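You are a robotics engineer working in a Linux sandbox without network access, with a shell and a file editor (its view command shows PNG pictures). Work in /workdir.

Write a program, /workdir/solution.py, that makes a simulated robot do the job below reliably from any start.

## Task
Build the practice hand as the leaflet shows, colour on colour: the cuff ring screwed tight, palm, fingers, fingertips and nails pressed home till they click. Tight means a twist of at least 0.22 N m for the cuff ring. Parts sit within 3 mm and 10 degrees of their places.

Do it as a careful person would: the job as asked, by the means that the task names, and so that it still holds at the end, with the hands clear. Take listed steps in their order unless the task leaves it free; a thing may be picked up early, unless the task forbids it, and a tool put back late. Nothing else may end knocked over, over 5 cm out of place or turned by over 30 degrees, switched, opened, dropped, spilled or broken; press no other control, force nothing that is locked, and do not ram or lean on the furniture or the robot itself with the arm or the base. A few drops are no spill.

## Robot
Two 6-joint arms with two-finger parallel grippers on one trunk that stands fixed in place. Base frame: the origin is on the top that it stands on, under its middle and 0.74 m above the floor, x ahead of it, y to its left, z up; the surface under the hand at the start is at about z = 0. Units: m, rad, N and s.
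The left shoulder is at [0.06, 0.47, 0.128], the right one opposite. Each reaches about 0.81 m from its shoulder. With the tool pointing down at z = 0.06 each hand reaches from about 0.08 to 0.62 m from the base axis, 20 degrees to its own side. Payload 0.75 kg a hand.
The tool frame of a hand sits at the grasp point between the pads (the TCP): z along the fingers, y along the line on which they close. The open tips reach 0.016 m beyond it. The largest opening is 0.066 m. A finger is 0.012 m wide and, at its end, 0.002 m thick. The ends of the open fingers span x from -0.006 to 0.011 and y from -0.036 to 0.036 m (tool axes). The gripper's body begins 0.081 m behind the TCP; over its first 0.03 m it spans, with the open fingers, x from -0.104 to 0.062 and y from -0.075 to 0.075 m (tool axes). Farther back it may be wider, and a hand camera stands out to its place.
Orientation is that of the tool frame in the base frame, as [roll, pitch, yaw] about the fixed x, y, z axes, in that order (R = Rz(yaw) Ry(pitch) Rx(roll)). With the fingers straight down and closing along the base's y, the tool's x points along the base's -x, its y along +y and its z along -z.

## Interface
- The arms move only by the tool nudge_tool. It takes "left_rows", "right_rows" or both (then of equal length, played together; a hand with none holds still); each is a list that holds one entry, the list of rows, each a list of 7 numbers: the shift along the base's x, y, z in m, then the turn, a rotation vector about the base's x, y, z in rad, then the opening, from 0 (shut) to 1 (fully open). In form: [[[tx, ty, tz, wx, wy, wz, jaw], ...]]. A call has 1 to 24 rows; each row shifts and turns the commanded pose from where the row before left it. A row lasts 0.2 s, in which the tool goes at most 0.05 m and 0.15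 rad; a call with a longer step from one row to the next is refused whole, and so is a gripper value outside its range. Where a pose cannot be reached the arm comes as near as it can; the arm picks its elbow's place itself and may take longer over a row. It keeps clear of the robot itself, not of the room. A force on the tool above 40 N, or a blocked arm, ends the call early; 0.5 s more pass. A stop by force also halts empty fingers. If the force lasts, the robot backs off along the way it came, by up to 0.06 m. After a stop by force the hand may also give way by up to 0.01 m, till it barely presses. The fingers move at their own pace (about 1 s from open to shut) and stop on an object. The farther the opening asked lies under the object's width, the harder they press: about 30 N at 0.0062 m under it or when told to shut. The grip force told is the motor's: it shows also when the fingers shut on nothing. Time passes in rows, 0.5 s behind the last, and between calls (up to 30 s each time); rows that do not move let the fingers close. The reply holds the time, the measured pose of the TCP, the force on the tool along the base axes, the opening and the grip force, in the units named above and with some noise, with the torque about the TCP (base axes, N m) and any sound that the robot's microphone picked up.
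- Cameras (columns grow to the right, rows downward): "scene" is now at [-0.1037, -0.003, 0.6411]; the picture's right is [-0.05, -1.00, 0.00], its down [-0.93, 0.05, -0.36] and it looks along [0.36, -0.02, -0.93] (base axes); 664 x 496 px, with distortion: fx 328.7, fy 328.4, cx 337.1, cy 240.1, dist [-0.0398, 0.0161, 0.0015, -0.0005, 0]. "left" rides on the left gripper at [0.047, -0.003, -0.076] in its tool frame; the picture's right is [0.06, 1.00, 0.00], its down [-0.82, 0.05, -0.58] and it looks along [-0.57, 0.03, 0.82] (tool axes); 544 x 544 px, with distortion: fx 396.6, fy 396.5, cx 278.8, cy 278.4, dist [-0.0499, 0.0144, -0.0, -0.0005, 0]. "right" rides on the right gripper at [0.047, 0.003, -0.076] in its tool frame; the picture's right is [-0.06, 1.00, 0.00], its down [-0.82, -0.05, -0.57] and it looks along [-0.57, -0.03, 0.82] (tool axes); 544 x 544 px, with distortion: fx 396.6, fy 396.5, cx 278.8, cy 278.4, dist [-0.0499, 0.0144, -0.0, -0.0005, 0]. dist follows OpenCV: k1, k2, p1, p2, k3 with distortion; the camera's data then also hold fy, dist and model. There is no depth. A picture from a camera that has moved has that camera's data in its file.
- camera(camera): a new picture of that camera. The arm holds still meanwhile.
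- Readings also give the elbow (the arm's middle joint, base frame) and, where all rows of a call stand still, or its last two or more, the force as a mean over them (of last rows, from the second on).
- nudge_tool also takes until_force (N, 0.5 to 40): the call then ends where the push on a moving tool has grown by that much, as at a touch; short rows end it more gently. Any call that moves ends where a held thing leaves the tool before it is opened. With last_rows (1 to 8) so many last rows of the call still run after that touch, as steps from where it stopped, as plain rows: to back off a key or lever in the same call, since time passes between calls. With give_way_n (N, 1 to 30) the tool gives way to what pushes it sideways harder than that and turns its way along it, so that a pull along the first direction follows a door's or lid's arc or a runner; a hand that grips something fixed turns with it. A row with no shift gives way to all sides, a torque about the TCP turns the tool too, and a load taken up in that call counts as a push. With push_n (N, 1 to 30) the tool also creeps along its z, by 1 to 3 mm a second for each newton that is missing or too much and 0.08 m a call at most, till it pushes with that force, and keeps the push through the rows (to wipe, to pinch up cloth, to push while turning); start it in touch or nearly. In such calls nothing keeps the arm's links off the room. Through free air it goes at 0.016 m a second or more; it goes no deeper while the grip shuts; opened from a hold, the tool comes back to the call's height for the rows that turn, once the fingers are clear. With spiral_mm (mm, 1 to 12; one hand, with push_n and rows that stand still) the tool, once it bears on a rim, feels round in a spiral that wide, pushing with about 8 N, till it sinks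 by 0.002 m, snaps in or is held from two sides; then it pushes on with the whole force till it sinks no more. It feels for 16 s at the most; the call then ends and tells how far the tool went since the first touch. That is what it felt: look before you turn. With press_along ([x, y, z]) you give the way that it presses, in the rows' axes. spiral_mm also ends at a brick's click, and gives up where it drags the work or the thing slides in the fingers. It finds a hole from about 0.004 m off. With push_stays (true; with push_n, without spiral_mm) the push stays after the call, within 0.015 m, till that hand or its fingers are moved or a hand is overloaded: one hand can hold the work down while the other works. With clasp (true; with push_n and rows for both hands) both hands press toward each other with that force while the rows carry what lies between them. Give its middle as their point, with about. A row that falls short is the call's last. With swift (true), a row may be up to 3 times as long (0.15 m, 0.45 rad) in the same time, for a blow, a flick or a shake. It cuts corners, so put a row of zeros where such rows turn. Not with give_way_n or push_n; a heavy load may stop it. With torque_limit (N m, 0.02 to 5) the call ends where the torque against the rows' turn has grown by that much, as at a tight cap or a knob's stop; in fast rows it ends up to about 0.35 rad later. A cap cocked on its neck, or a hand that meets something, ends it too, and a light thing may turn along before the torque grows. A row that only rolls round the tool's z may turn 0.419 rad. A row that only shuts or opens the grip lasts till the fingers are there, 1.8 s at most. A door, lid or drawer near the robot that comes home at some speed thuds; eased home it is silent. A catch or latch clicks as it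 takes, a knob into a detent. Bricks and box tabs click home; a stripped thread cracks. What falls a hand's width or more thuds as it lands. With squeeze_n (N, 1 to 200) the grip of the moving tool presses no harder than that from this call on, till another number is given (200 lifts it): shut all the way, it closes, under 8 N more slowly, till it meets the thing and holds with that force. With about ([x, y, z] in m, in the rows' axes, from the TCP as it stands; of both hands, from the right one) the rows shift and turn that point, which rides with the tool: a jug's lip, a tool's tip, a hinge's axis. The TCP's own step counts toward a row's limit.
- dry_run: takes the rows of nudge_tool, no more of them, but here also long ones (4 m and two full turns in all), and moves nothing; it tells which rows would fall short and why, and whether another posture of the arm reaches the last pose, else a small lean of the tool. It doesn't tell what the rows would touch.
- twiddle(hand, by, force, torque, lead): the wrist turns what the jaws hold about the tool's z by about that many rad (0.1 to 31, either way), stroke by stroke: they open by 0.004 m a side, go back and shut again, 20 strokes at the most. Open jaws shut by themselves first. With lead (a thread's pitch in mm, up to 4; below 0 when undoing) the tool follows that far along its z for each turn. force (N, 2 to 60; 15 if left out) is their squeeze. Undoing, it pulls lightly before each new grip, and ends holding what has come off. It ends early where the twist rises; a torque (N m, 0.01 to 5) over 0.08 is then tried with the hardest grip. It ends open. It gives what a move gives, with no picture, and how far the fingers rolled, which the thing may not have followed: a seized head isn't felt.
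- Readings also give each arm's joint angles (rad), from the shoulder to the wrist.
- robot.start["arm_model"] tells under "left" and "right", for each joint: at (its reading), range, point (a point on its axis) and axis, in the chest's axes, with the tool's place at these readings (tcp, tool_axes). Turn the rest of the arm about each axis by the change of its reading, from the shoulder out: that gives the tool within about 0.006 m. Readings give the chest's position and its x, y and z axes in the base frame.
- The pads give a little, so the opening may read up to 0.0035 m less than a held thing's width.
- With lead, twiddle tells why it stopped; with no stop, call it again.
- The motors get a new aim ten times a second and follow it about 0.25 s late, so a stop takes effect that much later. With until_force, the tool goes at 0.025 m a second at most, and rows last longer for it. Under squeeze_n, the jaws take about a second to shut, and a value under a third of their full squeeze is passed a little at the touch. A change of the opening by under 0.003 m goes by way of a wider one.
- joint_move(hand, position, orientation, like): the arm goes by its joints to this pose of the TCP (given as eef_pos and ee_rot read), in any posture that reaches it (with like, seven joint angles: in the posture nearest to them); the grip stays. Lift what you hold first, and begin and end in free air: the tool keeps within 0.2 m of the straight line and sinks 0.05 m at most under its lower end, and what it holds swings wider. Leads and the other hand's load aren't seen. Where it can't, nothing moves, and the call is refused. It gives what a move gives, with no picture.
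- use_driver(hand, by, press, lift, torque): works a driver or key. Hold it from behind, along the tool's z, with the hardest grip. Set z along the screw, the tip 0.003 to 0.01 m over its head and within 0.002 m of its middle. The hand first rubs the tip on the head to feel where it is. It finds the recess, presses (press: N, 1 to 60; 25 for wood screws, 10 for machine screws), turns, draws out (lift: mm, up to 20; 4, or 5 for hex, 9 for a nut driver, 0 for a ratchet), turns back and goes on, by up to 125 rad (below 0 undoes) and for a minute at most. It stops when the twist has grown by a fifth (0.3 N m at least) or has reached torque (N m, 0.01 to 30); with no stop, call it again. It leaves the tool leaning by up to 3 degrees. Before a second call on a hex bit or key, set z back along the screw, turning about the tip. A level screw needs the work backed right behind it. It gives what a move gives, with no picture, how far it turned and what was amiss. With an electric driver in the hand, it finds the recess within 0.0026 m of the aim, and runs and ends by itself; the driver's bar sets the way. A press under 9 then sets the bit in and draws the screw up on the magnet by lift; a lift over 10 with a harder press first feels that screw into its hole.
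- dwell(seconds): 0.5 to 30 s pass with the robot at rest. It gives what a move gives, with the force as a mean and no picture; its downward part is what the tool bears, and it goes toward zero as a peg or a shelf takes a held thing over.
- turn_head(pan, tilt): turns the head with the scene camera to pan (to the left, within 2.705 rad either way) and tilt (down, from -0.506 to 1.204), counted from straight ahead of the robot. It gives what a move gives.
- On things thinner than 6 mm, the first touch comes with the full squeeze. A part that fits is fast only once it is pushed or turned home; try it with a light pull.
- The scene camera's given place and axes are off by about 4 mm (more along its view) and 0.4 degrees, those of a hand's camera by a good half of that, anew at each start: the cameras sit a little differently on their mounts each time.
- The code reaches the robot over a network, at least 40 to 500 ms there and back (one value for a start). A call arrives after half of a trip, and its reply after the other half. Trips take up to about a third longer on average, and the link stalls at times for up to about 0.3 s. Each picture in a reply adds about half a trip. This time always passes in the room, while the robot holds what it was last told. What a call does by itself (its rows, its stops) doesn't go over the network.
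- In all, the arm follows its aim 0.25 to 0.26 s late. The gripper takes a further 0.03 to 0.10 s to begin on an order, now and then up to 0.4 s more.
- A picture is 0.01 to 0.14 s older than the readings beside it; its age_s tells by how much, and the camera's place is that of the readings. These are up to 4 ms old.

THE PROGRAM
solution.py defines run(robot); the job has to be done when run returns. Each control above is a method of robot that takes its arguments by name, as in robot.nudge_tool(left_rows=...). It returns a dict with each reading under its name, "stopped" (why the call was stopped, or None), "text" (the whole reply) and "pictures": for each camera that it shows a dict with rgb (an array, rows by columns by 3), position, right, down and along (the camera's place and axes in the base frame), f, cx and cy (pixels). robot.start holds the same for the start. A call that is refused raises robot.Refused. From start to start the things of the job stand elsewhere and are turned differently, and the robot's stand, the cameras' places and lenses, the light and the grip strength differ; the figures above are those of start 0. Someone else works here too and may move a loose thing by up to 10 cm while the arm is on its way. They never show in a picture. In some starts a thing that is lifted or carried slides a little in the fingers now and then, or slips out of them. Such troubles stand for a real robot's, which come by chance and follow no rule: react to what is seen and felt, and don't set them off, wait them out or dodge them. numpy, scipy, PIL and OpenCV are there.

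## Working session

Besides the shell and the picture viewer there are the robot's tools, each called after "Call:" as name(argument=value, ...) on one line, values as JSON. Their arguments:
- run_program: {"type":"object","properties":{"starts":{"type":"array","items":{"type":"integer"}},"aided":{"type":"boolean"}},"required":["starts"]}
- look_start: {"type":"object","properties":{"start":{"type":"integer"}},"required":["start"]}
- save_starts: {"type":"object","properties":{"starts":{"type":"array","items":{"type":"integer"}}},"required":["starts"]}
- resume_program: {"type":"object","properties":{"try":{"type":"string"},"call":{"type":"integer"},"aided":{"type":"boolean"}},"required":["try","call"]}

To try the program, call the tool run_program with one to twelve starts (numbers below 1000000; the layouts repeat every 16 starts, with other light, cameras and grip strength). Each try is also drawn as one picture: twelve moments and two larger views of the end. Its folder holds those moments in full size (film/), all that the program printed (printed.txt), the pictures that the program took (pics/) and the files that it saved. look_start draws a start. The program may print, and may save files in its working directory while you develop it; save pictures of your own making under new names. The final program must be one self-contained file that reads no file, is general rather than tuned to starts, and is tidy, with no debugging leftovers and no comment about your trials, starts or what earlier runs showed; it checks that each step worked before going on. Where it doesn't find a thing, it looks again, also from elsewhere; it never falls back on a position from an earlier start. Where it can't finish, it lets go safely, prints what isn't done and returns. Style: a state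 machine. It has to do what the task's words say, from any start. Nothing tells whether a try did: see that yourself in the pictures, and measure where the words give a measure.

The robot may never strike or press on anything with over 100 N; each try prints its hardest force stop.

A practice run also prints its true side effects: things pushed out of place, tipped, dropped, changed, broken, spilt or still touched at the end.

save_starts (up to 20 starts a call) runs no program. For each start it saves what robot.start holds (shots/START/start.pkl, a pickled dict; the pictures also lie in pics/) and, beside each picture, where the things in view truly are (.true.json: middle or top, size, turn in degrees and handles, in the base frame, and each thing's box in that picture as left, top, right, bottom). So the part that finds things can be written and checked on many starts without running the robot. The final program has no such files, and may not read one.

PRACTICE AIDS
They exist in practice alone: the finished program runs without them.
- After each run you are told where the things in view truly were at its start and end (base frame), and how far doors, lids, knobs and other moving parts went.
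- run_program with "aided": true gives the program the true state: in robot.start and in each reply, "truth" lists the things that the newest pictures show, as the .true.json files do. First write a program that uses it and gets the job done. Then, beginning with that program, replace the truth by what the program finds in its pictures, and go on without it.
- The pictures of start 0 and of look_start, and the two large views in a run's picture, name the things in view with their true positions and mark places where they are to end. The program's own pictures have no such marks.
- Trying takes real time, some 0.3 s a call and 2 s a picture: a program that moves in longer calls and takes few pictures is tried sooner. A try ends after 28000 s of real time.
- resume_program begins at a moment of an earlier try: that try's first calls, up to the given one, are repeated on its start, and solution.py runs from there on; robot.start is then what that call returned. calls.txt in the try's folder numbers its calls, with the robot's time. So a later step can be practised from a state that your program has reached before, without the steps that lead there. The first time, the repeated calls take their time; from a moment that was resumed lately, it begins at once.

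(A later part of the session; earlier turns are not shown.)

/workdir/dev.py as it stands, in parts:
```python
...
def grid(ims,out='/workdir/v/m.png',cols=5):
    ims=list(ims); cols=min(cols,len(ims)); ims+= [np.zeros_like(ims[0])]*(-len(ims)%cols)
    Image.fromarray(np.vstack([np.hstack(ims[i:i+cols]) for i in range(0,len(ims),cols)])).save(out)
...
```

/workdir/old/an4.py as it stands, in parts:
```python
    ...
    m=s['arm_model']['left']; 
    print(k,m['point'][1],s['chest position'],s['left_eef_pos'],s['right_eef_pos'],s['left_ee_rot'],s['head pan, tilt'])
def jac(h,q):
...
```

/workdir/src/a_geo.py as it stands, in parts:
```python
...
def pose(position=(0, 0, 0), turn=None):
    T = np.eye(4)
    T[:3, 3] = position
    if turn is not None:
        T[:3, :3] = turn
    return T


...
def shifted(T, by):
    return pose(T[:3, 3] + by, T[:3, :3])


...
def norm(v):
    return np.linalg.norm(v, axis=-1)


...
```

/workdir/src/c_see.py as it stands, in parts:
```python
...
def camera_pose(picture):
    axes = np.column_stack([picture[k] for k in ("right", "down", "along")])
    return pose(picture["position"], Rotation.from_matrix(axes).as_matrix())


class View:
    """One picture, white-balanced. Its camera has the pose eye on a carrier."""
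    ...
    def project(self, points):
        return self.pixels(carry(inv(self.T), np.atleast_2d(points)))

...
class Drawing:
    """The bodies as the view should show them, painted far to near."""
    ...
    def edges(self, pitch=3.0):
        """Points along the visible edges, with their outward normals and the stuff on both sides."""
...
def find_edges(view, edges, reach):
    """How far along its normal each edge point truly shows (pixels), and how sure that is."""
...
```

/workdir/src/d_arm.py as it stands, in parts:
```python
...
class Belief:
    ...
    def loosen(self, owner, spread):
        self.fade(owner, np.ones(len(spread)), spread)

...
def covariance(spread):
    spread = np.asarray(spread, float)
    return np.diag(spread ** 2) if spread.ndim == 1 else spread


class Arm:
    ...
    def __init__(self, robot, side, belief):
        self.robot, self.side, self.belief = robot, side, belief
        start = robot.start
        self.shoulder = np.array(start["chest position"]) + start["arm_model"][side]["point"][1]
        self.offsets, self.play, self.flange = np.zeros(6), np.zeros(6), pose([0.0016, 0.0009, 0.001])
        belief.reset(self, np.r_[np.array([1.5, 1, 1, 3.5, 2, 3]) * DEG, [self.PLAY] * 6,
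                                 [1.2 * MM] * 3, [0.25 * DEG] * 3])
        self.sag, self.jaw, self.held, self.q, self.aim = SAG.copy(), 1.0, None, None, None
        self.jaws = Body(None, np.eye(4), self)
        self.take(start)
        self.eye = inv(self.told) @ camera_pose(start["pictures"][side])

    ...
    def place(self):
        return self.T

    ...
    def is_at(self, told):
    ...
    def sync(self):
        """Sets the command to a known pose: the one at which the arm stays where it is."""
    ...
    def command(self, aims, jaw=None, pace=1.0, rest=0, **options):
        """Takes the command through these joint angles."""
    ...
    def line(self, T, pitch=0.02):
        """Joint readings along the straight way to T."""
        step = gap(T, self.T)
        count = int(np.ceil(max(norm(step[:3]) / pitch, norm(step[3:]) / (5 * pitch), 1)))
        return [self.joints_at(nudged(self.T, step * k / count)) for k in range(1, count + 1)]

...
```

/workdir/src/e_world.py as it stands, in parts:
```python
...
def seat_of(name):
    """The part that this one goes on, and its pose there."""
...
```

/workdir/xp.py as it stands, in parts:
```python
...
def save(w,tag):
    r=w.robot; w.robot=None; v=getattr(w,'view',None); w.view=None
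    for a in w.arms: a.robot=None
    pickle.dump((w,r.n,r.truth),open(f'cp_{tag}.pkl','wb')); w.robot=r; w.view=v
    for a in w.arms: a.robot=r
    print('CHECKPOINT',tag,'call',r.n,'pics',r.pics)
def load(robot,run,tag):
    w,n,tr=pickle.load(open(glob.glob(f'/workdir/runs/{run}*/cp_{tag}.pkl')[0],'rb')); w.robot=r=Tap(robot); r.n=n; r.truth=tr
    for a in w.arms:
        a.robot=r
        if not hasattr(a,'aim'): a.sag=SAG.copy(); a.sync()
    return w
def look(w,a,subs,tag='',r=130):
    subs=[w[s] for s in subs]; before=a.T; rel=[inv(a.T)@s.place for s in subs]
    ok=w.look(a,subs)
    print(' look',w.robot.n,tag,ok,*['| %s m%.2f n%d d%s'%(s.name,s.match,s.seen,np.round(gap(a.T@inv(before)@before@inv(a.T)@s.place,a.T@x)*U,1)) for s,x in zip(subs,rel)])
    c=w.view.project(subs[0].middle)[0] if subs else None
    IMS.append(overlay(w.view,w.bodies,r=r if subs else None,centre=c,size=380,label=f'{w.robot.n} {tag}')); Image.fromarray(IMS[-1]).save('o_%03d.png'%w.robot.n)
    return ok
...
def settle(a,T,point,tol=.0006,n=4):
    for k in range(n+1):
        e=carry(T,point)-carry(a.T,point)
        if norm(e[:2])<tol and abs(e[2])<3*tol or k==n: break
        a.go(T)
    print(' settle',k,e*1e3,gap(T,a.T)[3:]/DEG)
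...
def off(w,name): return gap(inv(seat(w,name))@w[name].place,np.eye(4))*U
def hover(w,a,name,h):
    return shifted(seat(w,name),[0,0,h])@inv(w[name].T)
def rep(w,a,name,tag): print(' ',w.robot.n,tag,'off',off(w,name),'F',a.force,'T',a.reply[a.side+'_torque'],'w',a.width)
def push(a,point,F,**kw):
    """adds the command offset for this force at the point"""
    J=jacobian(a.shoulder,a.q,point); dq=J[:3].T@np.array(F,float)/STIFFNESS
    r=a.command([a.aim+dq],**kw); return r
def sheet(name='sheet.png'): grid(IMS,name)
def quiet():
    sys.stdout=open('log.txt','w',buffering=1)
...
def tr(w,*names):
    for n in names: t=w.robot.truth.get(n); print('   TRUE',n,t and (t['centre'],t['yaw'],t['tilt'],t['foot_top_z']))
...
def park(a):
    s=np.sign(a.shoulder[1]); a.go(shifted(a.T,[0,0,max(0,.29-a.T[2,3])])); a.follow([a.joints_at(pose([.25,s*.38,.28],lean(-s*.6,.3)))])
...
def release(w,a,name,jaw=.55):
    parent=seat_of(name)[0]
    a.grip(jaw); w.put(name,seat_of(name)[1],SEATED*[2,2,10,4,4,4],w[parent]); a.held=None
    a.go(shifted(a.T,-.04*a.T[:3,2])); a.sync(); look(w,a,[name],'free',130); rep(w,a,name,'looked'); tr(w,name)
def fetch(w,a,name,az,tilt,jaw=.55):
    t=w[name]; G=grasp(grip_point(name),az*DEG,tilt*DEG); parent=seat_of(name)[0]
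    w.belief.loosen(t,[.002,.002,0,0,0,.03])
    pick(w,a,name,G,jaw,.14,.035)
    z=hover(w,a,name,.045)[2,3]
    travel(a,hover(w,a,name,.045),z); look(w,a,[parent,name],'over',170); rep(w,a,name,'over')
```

Call:
resume_program(try="015_start8", call=116, aided=true)

```text
start 8: the program crashed; ended at 252 s after 63 calls; force stops 0; side effects: hand long finger is still touched; picture: runs/019_start8/film.png
truly, at the start (base frame, m): practice hand base middle [0.211, 0.017, 0.019], turned 8.0 degrees; wrist piece middle [0.059, 0.199, 0.025], turned -80.0 degrees; cuff ring middle [0.075, -0.132, 0.008], turned -136.0 degrees; palm piece middle [0.331, -0.139, 0.055], turned -2.0 degrees; red-banded finger middle [0.119, 0.254, 0.019], turned -90.0 degrees; red-banded fingertip middle [0.189, 0.464, 0.018], turned 10.0 degrees; red nail tip middle [0.236, -0.224, 0.03], turned -57.0 degrees; yellow-banded finger middle [0.318, 0.435, 0.025], turned 70.0 degrees; yellow-banded fingertip middle [0.162, 0.347, 0.02], turned -74.0 degrees; green-banded finger middle [0.353, 0.049, 0.027], turned 158.0 degrees; green-banded fingertip middle [0.263, 0.289, 0.032], turned -130.0 degrees; blue-banded finger middle [0.257, 0.126, 0.026], turned 134.0 degrees; blue-banded fingertip middle [0.098, 0.026, 0.021], turned 69.0 degrees; purple-banded finger middle [0.339, 0.185, 0.02], turned -165.0 degrees; purple-banded fingertip middle [0.249, 0.376, 0.028], turned -143.0 degrees; finger board middle [0.247, 0.285, 0.009], turned -90.0 degrees
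truly, at the end (base frame, m): practice hand base middle [0.187, -0.027, 0.019], turned 57.0 degrees; wrist piece middle [0.187, -0.027, 0.05], turned 58.0 degrees; cuff ring middle [0.187, -0.027, 0.026], turned -180.0 degrees; palm piece middle [0.177, -0.04, 0.117], turned 58.0 degrees; red-banded finger middle [0.119, 0.254, 0.019], turned -90.0 degrees; red-banded fingertip middle [0.189, 0.464, 0.018], turned 10.0 degrees; red nail tip middle [0.237, -0.226, 0.03], turned -57.0 degrees; yellow-banded finger middle [0.318, 0.435, 0.025], turned 70.0 degrees; yellow-banded fingertip middle [0.162, 0.347, 0.02], turned -74.0 degrees; yellow nail tip middle [0.289, -0.306, 0.03], turned -57.0 degrees; green-banded finger middle [0.182, -0.033, 0.215], turned 100.0 degrees; green-banded fingertip middle [0.263, 0.289, 0.032], turned -130.0 degrees; green nail tip middle [0.211, -0.185, 0.03], turned -57.0 degrees; blue-banded finger middle [0.257, 0.126, 0.026], turned 134.0 degrees; blue-banded fingertip middle [0.098, 0.026, 0.021], turned 69.0 degrees; blue nail tip middle [0.185, -0.145, 0.03], turned -57.0 degrees
Traceback (most recent call last):
  File "solution.py", line 18, in run
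    fetch(w,L,name,180,30); insert(w,L,name,.009); release(w,L,name)
                            ~~~~~~^^^^^^^^^^^^^^^
  File "/workdir/xp.py", line 101, in insert
    if not ok: raise Exception('lost')
               ^^^^^^^^^^^^^^^^^^^^^^^
Exception: lost
```

```bash
cd /workdir && cat runs/019*/log.txt
```

```text
 look 119 base True | base m0.96 n223 d[-0.2 -0.2  0.2  0.  -0.  -0.6] | wrist m0.78 n269 d[-0.2 -0.2  0.2  0.  -0.  -0.6]
   TRUE base ([0.187, -0.027, 0.019], 57.0, 0, [0.0, 0.038])
 look 123 far True | palm m0.80 n391 d[-0.1  2.4  0.7  0.2  0.1 -0.8]
 look 125 near True | palm m0.81 n457 d[-0.5  0.7 -0.1  0.   0.1  0.1]
 settle 1 [ 0.03  0.51 -0.61] [-0.12  0.28  0.1 ]
 gripped 0.0226 31.0 in hand [-0.2   0.72 -1.1   0.01  0.16 -0.09]
 look 131 held True | palm m0.77 n526 d[-0.3  0.5  0.3  0.6 -0.1  0. ]
   in hand [ 0.07  1.19 -1.37 -0.56  0.1  -0.13] [0.19 0.23 0.13 0.27 0.26 0.25]
 look 135 over True | base m0.97 n123 d[-0.8  0.   0.4  0.  -0.   0.2] | palm m0.77 n533 d[-0.  0. -0.  0.  0. -0.]
 look 137 over True | base m0.97 n142 d[-0.1 -0.2 -0.2 -0.   0.  -0. ] | palm m0.78 n536 d[-0.  0. -0.  0.  0. -0.]
  137 over off [ 0.35 -0.96 20.72  0.08  0.36 -0.01] F [ 2.4  8.  -0.4] T [-0.07, 0.01, -0.02] w 0.0226
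 settle 0 [-0.39 -0.17 -1.05] [ 0.07 -0.14  0.04]
  138 ready off [ 0.36 -0.21 16.55  0.08  0.13 -0.04] F [3.7 8.8 1.5] T [-0.05, 0.07, 0.05] w 0.0226
   [139 nudge_tool] the right tool went since the first touch: [-0.0002, -0.0006, -0.0112] heard: snap stopped in row 2 (right hand): it sank and bears again, or is held from two sides; RESET
  139 spiral t=206.9 off [ 0.75  0.89  0.14  0.5  -1.52  0.12] F [0.6 1.6 0.7] T [-0.07, -0.01, 0.01] w 0.0226
   took 3.700000000000017
 look 140 sp True | base m0.98 n145 d[ 0.1  0.  -0.2 -0.  -0.   0. ] | palm m0.80 n534 d[-0.5 -2.  -0.2 -1.6  0.4 -0.1]
  140 looked off [-1.34  0.33  0.14  0.    0.08 -0.03] F [0.6 1.6 0.7] T [-0.07, -0.01, 0.01] w 0.0226
   TRUE palm ([0.177, -0.04, 0.117], 58.0, 0, [0.062, 0.171])
 look 144 free True | palm m0.79 n415 d[-0.4 -0.7 -0.3 -0.2 -0.   0. ]
  144 looked off [-0.49  0.04 -0.19 -0.08  0.14 -0.03] F [1.  5.  0.5] T [-0.07, 0.01, 0.0] w 0.0524
   TRUE palm ([0.177, -0.04, 0.117], 58.0, 0, [0.062, 0.171])
CHECKPOINT palm call 146 pics 8
 look 149 far True | green finger m0.76 n195 d[ 2.2 -1.  -2.4  0.2  0.1 -0.9]
 look 151 near True | green finger m0.66 n298 d[-0.4  0.5 -0.9  0.2  0.3 -0.2]
 settle 1 [-0.62 -0.23  0.14] [-0.09  0.06 -0.12]
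 gripped 0.0167 30.8 in hand [-0.43 -0.85 -1.66 -0.13  0.06  0.04]
 look 157 held True | green finger m0.62 n239 d[-0.8  1.   1.2 -0.6 -0.3 -0.3]
   in hand [ 0.01 -0.27 -3.32  0.37 -0.45  0.14] [0.14 0.14 0.24 0.55 0.36 0.91]
 look 161 over True | palm m0.76 n132 d[-0.7 -0.6  0.5 -0.   0.1 -0.1] | green finger m0.63 n246 d[ 0.   0.1 -0.  -0.   0.   0.3]
  161 over off [ 1.26  0.42 45.42 -0.32 -0.04  0.25] F [-3.9  7.8 -4.1] T [-0.03, -0.03, 0.04] w 0.0167
 look 163 over True | palm m0.79 n101 d[ 0.1 -0.1  0.1  0.   0.  -0. ] | green finger m0.62 n241 d[-0.   0.  -0.   0.   0.   0.1]
  163 over off [-0.29 -1.43 20.9  -0.33  0.09  0.09] F [-0.7 -1.7  3.1] T [0.1, -0.01, 0.05] w 0.0167
 settle 3 [ 0.29 -0.56  0.99] [-0.19 -0.02  0.34]
  167 ready off [ 0.32  0.56 10.51  0.12 -0.15 -0.34] F [-0.1 -0.5 -1.1] T [0.07, 0.04, 0.03] w 0.0167
   [168 nudge_tool] the left tool went since the first touch: [-0.0004, 0.005, -0.0088] stopped in row 2 (left hand): it sank and bears again, or is held from two sides; RESET
  168 spiral t=244.0 off [-0.53  0.01  0.44 -2.82  3.54 -0.27] F [-0.3  1.2  0.9] T [0.02, -0.07, 0.0] w 0.0167
   took 7.699999999999989
 look 169 sp True | palm m0.65 n185 d[-0.3 -0.4  0.3  0.  -0.  -0.1] | green finger m0.66 n196 d[-0.8 -2.2  0.1 -2.2  0.7  1.6]
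  169 looked off [-2.28 -0.6   0.28 -3.43  5.73  1.49] F [-0.3  1.2  0.9] T [0.02, -0.07, 0.0] w 0.0167
   TRUE green finger ([0.181, -0.034, 0.19], 61.0, 6, [0.162, 0.218])
  170 push off [-1.62 -0.52  0.2  -4.05  5.09  0.83] F [-0.4 -7.2  7.8] T [0.0, 0.18, 0.0] w 0.0167
  171 push off [-0.08 -1.05  0.35 -5.57  3.76 -0.07] F [-1.8 -7.  11.5] T [-0.29, -0.01, 0.01] w 0.0167
  172 push off [ 2.76 -0.98  0.14 -6.56  2.45 -0.82] F [-4.4 -4.5 16.9] T [-0.31, 0.05, 0.04] w 0.017
  173 push off [10.41 -2.23 -3.75 -7.42 -0.01 -1.59] F [-3.8 -5.8 19.2] T [-0.4, -0.05, 0.03] w 0.017
  174 push off [20.7  -4.23 -9.57 -7.72 -2.6  -2.23] F [-1.5 -1.2 22.2] T [-0.25, 0.06, 0.01] w 0.0177
 look 175 pushed False | palm m0.76 n149 d[ 0.  0.  0. -0.  0.  0.] | green finger m0.04 n218 d[ 0. -0.  0. -0.  0.  0.]
  175 looked off [20.7  -4.23 -9.57 -7.72 -2.6  -2.23] F [-1.5 -1.2 22.2] T [-0.25, 0.06, 0.01] w 0.0177
 look 179 over False | palm m0.81 n119 d[ 0.  0.  0.  0. -0. -0.] | green finger m0.12 n230 d[-0.  0.  0.  0. -0. -0.]
  179 over off [ 0.97  0.17 18.41 -0.03 -0.1   0.13] F [-2.7  7.1 -3.3] T [-0.04, -0.09, -0.03] w 0.017
```

View /workdir/runs/019_start8/sheet.png

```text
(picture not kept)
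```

```bash
cd /workdir && cat >> xp.py <<'E'
def grip_point(name):
    c,k=name.split()
    if k=='finger': return [0,0,.018]
    if k=='tip': return [0,0,.017]
    return [0,(-DIM[name][1]+1.5)*MM,.0265]
def insert(w,a,name,h,step=2.5,most=22,tries=3):
    t=w[name]; parent=seat_of(name)[0]; subs=[parent if name!='palm' else 'base',name]; r=130 if name!='palm' else 270
    for k in range(tries):
        a.go(hover(w,a,name,h+.011)); ok=look(w,a,subs,'over',r); rep(w,a,name,'over')
        if not ok: raise Exception('lost')
        a.go(hover(w,a,name,h+.006)); settle(a,hover(w,a,name,h+.002),t.T[:3,3],.0008,3); rep(w,a,name,'ready')
        a.go(hover(w,a,name,h-.004),pace=.1); rep(w,a,name,'enter')
        a.go(hover(w,a,name,-.001),pace=.1); rep(w,a,name,'down'); snap='heard' in a.reply['text']
        w.belief.loosen(t,[.0005]*3+[.02]*3); look(w,a,subs,'in',r); rep(w,a,name,'looked'); tr(w,name)
        if not snap and off(w,name)[2]<h*1e3-3:
            for j in range(int(most/step)):
                push(a,t.place[:3,3],[0,0,-step]); rep(w,a,name,'push %g'%(step*j+step)); snap='heard' in a.reply['text']
                if snap or norm(off(w,name)[:2])>4: break
            w.belief.loosen(t,[.001]*3+[.04]*3); look(w,a,subs,'pushed',r); rep(w,a,name,'looked'); tr(w,name)
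        if snap:
            a.command([a.q+a.sag]); return True
        a.go(shifted(a.T,[0,0,.015])); w.belief.loosen(t,[.001]*3+[.04]*3)
    raise Exception('failed')
E
cat > solution.py <<'E'
import sys; sys.path.insert(0,'/workdir')
from xp import *
def run(robot):
  quiet()
  try:
    w=load(robot,'019','palm'); L,R=w.arms
    for a in w.arms: a.sync()
    for name in ('green finger','green tip'):
        fetch(w,L,name,180,30); insert(w,L,name,.009); release(w,L,name)
    park(L); save(w,'tip')
    name='green nail'
    fetch(w,R,name,0,25,.35); save(w,'nailover'); insert(w,R,name,.006,2,14); release(w,R,name,.35); save(w,'nail')
  finally: sheet()
E
sed -i 's/def sheet(name=.sheet.png.): grid(IMS,name)/def sheet(name="sheet.png"): grid([cv2.resize(i,(280,280),interpolation=cv2.INTER_AREA) for i in IMS[-24:]],name,6)/' xp.py
```

```text
(no output)
```

Call:
resume_program(try="019_start8", call=146, aided=true)

```text
start 8: the program crashed; ended at 284 s after 66 calls; force stops 0; side effects: hand long tip is still touched; picture: runs/020_start8/film.png
truly, at the start (base frame, m): practice hand base middle [0.211, 0.017, 0.019], turned 8.0 degrees; wrist piece middle [0.059, 0.199, 0.025], turned -80.0 degrees; cuff ring middle [0.075, -0.132, 0.008], turned -136.0 degrees; palm piece middle [0.331, -0.139, 0.055], turned -2.0 degrees; red-banded finger middle [0.119, 0.254, 0.019], turned -90.0 degrees; red-banded fingertip middle [0.189, 0.464, 0.018], turned 10.0 degrees; red nail tip middle [0.236, -0.224, 0.03], turned -57.0 degrees; yellow-banded finger middle [0.318, 0.435, 0.025], turned 70.0 degrees; yellow-banded fingertip middle [0.162, 0.347, 0.02], turned -74.0 degrees; green-banded finger middle [0.353, 0.049, 0.027],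 turned 158.0 degrees; green-banded fingertip middle [0.263, 0.289, 0.032], turned -130.0 degrees; blue-banded finger middle [0.257, 0.126, 0.026], turned 134.0 degrees; blue-banded fingertip middle [0.098, 0.026, 0.021], turned 69.0 degrees; purple-banded finger middle [0.339, 0.185, 0.02], turned -165.0 degrees; purple-banded fingertip middle [0.249, 0.376, 0.028], turned -143.0 degrees; finger board middle [0.247, 0.285, 0.009], turned -90.0 degrees
truly, at the end (base frame, m): practice hand base middle [0.187, -0.027, 0.019], turned 57.0 degrees; wrist piece middle [0.187, -0.027, 0.05], turned 58.0 degrees; cuff ring middle [0.187, -0.027, 0.026], turned -180.0 degrees; palm piece middle [0.177, -0.04, 0.117], turned 58.0 degrees; red-banded finger middle [0.119, 0.254, 0.019], turned -90.0 degrees; red-banded fingertip middle [0.189, 0.464, 0.018], turned 10.0 degrees; red nail tip middle [0.237, -0.226, 0.03], turned -57.0 degrees; yellow-banded finger middle [0.318, 0.435, 0.025], turned 70.0 degrees; yellow-banded fingertip middle [0.162, 0.347, 0.02], turned -74.0 degrees; yellow nail tip middle [0.289, -0.306, 0.03], turned -57.0 degrees; green-banded finger middle [0.181, -0.036, 0.189], turned 58.0 degrees; green-banded fingertip middle [0.179, -0.04, 0.244], turned 57.0 degrees; green nail tip middle [0.211, -0.185, 0.03], turned -57.0 degrees; blue-banded finger middle [0.257, 0.126, 0.026], turned 134.0 degrees; blue-banded fingertip middle [0.098, 0.026, 0.021], turned 69.0 degrees; blue nail tip middle [0.185, -0.145, 0.03], turned -57.0 degrees
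Traceback (most recent call last):
  File "solution.py", line 9, in run
    fetch(w,L,name,180,30); insert(w,L,name,.009); release(w,L,name)
                            ~~~~~~^^^^^^^^^^^^^^^
  File "/workdir/xp.py", line 146, in insert
    raise Exception('failed')
Exception: failed
```

```bash
cd /workdir && cat runs/020*/log.txt
```

```text
 look 151 far True | green finger m0.66 n268 d[ 1.4 -0.5 -1.8  0.3  0.2 -1. ]
 look 153 near True | green finger m0.62 n301 d[-0.  -0.  -0.8  0.1  0.4 -0.1]
 settle 2 [-0.11 -0.03  2.29] [0.12 0.01 0.05]
 gripped 0.0177 31.5 in hand [-2.34 -0.85 -1.94  0.07 -0.29 -0.09]
 look 160 held True | green finger m0.51 n190 d[-1.5  1.4  0.6 -0.4 -0.2  0. ]
   in hand [-0.96 -0.15 -3.35  0.29 -0.57 -0.24] [0.14 0.15 0.16 0.79 0.4  1.36]
 look 164 over True | palm m0.77 n194 d[ 0.1 -0.2  0.3  0.   0.1 -0. ] | green finger m0.59 n194 d[ 0.   0.1 -0.  -0.   0.   0. ]
  164 over off [ 0.45  0.92 45.27 -0.4  -0.39 -0.18] F [-2.9  7.  -2.1] T [0.03, 0.08, 0.04] w 0.0177
 look 166 over True | palm m0.77 n228 d[-0.5 -0.1  0.6  0.   0.  -0.1] | green finger m0.52 n194 d[ 0.   0.  -0.  -0.   0.   0.2]
  166 over off [-1.23 -0.49 20.17  0.03 -0.17  0.23] F [ 0.6 -1.4  1.5] T [0.06, 0.0, 0.07] w 0.0177
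 settle 0 [ 0.02  0.75 -0.66] [-0.16  0.07 -0.17]
  167 ready off [-0.66 -0.36 11.66  0.03 -0.17  0.17] F [ 3.1 -7.2  2.2] T [0.09, 0.05, 0.04] w 0.0177
  168 enter off [ 0.34 -0.02  3.63 -0.06 -0.17 -0.07] F [ 1.7 -7.   2.9] T [0.06, 0.01, 0.05] w 0.0177
   [169 nudge_tool] heard: snap
  169 down off [-0.39 -0.13 -0.28 -0.14  0.34 -0.23] F [ 1.3 -4.9  5. ] T [0.2, 0.01, -0.01] w 0.0177
 look 170 in False | palm m0.77 n225 d[0. 0. 0. 0. 0. 0.] | green finger m0.47 n172 d[ 0. -0.  0. -0.  0. -0.]
  170 looked off [-0.39 -0.13 -0.28 -0.14  0.34 -0.23] F [ 1.3 -4.9  5. ] T [0.2, 0.01, -0.01] w 0.0177
   TRUE green finger ([0.181, -0.036, 0.189], 58.0, 0, [0.162, 0.216])
 look 175 free True | green finger m0.67 n235 d[-0.4 -0.5 -1.4  1.8 -1.   1.3]
  175 looked off [-0.5   0.   -0.93  0.04 -1.94  1.4 ] F [ 1.6 -3.5  1.1] T [0.12, 0.01, 0.02] w 0.0366
   TRUE green finger ([0.181, -0.036, 0.189], 58.0, 0, [0.162, 0.216])
 look 178 far True | green tip m0.75 n284 d[ 2.1 -0.3  0.2  0.1 -0.2  0.5]
 look 180 near True | green tip m0.73 n285 d[ 0.3 -0.2 -0.  -0.  -0.   0.1]
 settle 1 [0.15 0.18 0.54] [0.28 0.02 0.04]
 gripped 0.0164 30.4 in hand [-0.18  0.22 -0.85 -0.19  0.02  0.16]
 look 186 held True | green tip m0.82 n186 d[-0.2 -0.2  0.1  0.2 -0.   0.1]
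   in hand [ 0.06  0.25 -1.1  -0.34 -0.17  0.1 ] [0.16 0.15 0.19 0.37 0.72 0.61]
 look 190 over True | green finger m0.71 n171 d[ 0.2 -0.5 -0.2 -0.3  0.3 -0.4] | green tip m0.70 n188 d[ 0.   0.1 -0.   0.2 -0.   0.1]
  190 over off [ 0.06 -0.76 40.05  0.2  -1.11  0.27] F [ 2.9 -8.2  3.7] T [0.13, 0.0, 0.0] w 0.0164
 look 192 over True | green finger m0.77 n234 d[ 0.  -0.5 -0.9 -0.   0.1 -0.3] | green tip m0.70 n183 d[ 0.   0.1 -0.   0.1 -0.  -0.1]
  192 over off [ 1.27 -2.19 14.39  0.55 -0.95  0.03] F [  3.2 -10.1   3.2] T [0.13, 0.02, 0.04] w 0.0164
 settle 0 [-0.73 -0.12 -0.48] [-0.08  0.05  0.12]
  193 ready off [ 0.78 -0.48 11.47 -0.   -0.1  -0.12] F [ 2.7 -7.6  2.3] T [0.05, -0.06, 0.05] w 0.0164
  194 enter off [-0.18  0.37 11.09 -0.49  0.71  0.01] F [ 3.3 -6.3  7.3] T [0.13, -0.01, 0.04] w 0.0164
  195 down off [-0.88 -0.05 10.89 -1.03  1.12  0.08] F [ 2.4 -1.7 11.7] T [0.17, 0.01, 0.02] w 0.0164
 look 196 in True | green finger m0.75 n215 d[-0.4 -0.1 -0.5  0.1  0.  -0.2] | green tip m0.76 n185 d[-0.1  0.1 -0.1  0.3  0.2  0.1]
  196 looked off [-0.5  -0.12 11.26 -0.82  1.    0.43] F [ 2.4 -1.7 11.7] T [0.17, 0.01, 0.02] w 0.0164
   TRUE green tip ([0.179, -0.04, 0.237], 57.0, 1, [0.216, 0.259])
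 look 199 over True | green finger m0.70 n245 d[-0.2 -0.2  0.1 -0.1  0.   0. ] | green tip m0.76 n185 d[ 0.   0.   0.1 -0.3  0.1 -0.1]
  199 over off [ 0.79  0.36 21.68 -0.37  0.34 -0.09] F [-1.4  3.4 -0.7] T [0.0, -0.04, 0.04] w 0.0164
 settle 1 [-0.3   0.42  0.  ] [ 0.05 -0.01  0.17]
  201 ready off [ 0.08 -0.39 11.   -0.03  0.05 -0.17] F [ 2.4 -5.8  6.5] T [0.13, 0.01, 0.02] w 0.0164
  202 enter off [-0.56 -0.23 10.88 -0.71  0.74 -0.1 ] F [ 2.3 -5.4  7.7] T [0.08, -0.04, -0.07] w 0.0164
  203 down off [-1.34  0.   10.75 -1.15  1.55  0.12] F [ 1.8 -4.  15.8] T [0.16, -0.03, 0.03] w 0.0164
 look 204 in True | green finger m0.72 n224 d[-0.1 -0.2 -0.3  0.   0.   0. ] | green tip m0.78 n180 d[ 0.  -0.  -0.1  0.3 -0.2 -0.1]
  204 looked off [-1.1   0.02 10.94 -1.18  1.17  0.02] F [ 1.8 -4.  15.8] T [0.16, -0.03, 0.03] w 0.0164
   TRUE green tip ([0.178, -0.04, 0.237], 57.0, 1, [0.216, 0.259])
 look 207 over True | green finger m0.74 n229 d[ 0.2 -0.3 -0.3 -0.  -0.   0. ] | green tip m0.72 n189 d[ 0.   0.1 -0.   0.3 -0.   0.3]
  207 over off [ 1.5   0.2  15.02  0.43 -0.96  0.6 ] F [-2.8  7.7 -3.3] T [-0.09, 0.0, -0.02] w 0.0164
 settle 0 [ 0.12  0.29 -0.22] [-0.54 -0.21 -0.36]
  208 ready off [-0.01  0.05 11.23  0.48 -0.34  0.35] F [ 3.  -7.3  5.4] T [0.11, -0.01, 0.05] w 0.0164
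  209 enter off [-0.57 -0.41 11.08 -0.41  0.52  0.32] F [ 1.7 -4.4  9.5] T [0.15, 0.02, 0.02] w 0.0164
  210 down off [-1.37 -0.91 10.92 -1.08  1.67  0.28] F [-0.5  0.8 13.1] T [0.02, -0.02, 0.04] w 0.0164
 look 211 in True | green finger m0.75 n222 d[-0.1 -0.3 -0.4  0.  -0.  -0.2] | green tip m0.75 n183 d[-0.  -0.1 -0.1  0.1 -0.1 -0.1]
  211 looked off [-1.09 -0.87 11.25 -1.04  1.54  0.4 ] F [-0.5  0.8 13.1] T [0.02, -0.02, 0.04] w 0.0164
   TRUE green tip ([0.179, -0.041, 0.237], 57.0, 1, [0.216, 0.259])
```

```bash
cd /workdir
python3 -c "
from dev import *
grid([cv2.resize(np.array(Image.open('runs/020_start8/o_%d.png'%k)),(480,480)) for k in (160,170,175,190,192,196)],cols=3)"
```

```text
(no output)
```

View /workdir/v/m.png

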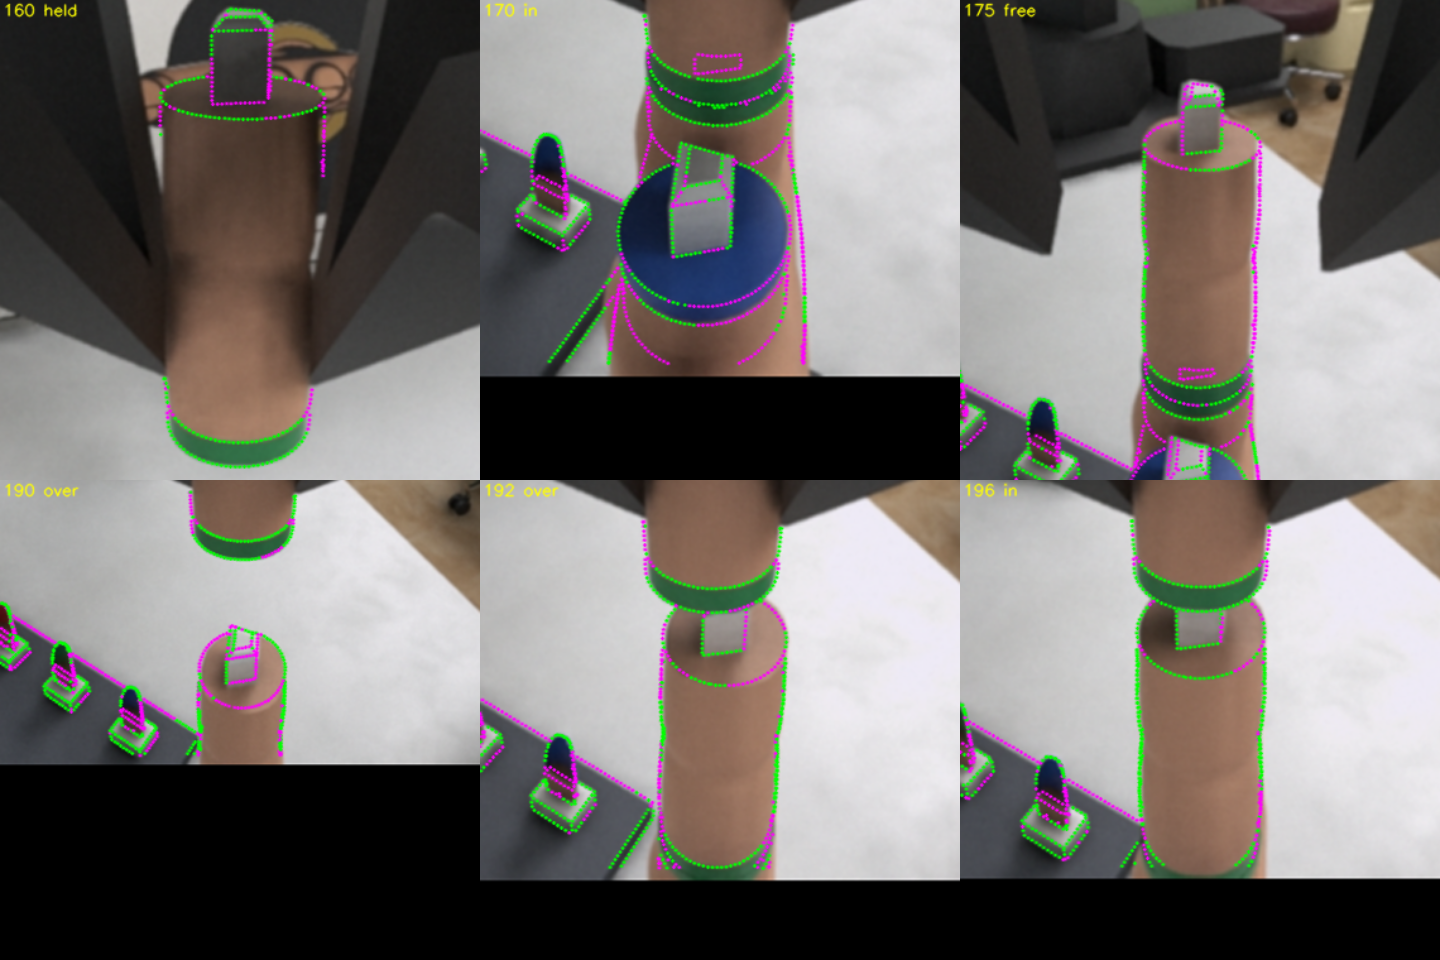

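```bash
cd /workdir && ls runs/020_start8/pics | head -40 | tr '\n' ' '; cat > t.py <<'E'
from xp import *
w,n,tr=pickle.load(open('runs/019_start8/cp_palm.pkl','rb'))
L,R=w.arms
def pic(run,n,side):
    d=json.load(open(f'runs/{run}/pics/{n}_{side}.json')); d['rgb']=np.array(Image.open(f'runs/{run}/pics/{n}_{side}.png')); return d
fs=sorted(glob.glob('runs/020_start8/pics/*left.png')); print(len(fs))
E0=inv(L.told)@camera_pose(pickle.load(open('shots/8/start.pkl','rb'))['pictures']['left']) if 0 else None
s0=pickle.load(open('shots/8/start.pkl','rb')); told0=pose(s0['left_eef_pos'],Rotation.from_euler('xyz',s0['left_ee_rot']).as_matrix()); E0=inv(told0)@camera_pose(s0['pictures']['left'])
w.put('green finger',seat_of('green finger')[1],SEATED,w['palm'])
ims=[]
for f in fs[6:7]+fs[10:12]:
    p=pic('020_start8',os.path.basename(f).split('_')[0],'left'); L.is_at(camera_pose(p)@inv(E0)); v=View(p,L,L.eye)
    B=[w['palm'],w['green finger']]; T0=L.T
    st,post=fit(v,B,[L],covariance([.003]*3+[.005]*3),(8,5,3,2,2)); print(f,st*U,[b.match for b in B],np.sqrt(np.diag(post))*U)
    e=Drawing(v,B).edges(); off,sc=find_edges(v,e,3)
    c=v.project(w['green finger'].middle)[0]; r=125; S=640; s=S/2/r; M=np.array([[-s,0,S/2+s*c[0]],[0,-s,S/2+s*c[1]]])
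    im=cv2.warpAffine(np.clip(v.rgb,0,255).astype(np.uint8),M,(S,S),flags=cv2.INTER_CUBIC)
    for uv,n,o,k in zip(e['uv'],e['normal'],off,sc):
        a=M[:,:2]@uv+M[:,2]; b=M[:,:2]@(uv+5*o*n)+M[:,2]
        if k>.15: cv2.line(im,tuple(a.astype(int)),tuple(b.astype(int)),(255,0,0) if o>0 else (0,0,255),1)
        cv2.circle(im,tuple(a.astype(int)),1,(0,255,0),-1)
    ims.append(im)
grid(ims)
E
python3 t.py
```

```text
186_left.json 186_left.png 188_left.json 188_left.png 196_left.json 196_left.png 200_left.json 200_left.png 202_left.json 202_left.png 206_left.json 206_left.png 212_left.json 212_left.png 215_left.json 215_left.png 217_left.json 217_left.png 224_left.json 224_left.png 228_left.json 228_left.png 231_left.json 231_left.png 235_left.json 235_left.png 238_left.json 238_left.png 243_left.json 243_left.png 246_left.json 246_left.png 251_left.json 251_left.png 17
runs/020_start8/pics/212_left.png [ 0.83  1.22 -0.35 -0.1   0.09  0.09] [np.float64(0.7844736806618959), np.float64(0.5522201648615226)] [0.13 0.19 0.1  0.17 0.13 0.18]
runs/020_start8/pics/228_left.png [ 1.07  1.93  1.31 -0.06 -0.26 -0.  ] [np.float64(0.0), np.float64(0.7614306942106882)] [0.28 0.43 0.53 0.24 0.18 0.28]
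runs/020_start8/pics/231_left.png [ 1.68  2.76  2.65 -0.37  0.03  0.  ] [np.float64(0.5952909620907446), np.float64(0.643687634297425)] [0.21 0.31 0.36 0.19 0.15 0.28]
```

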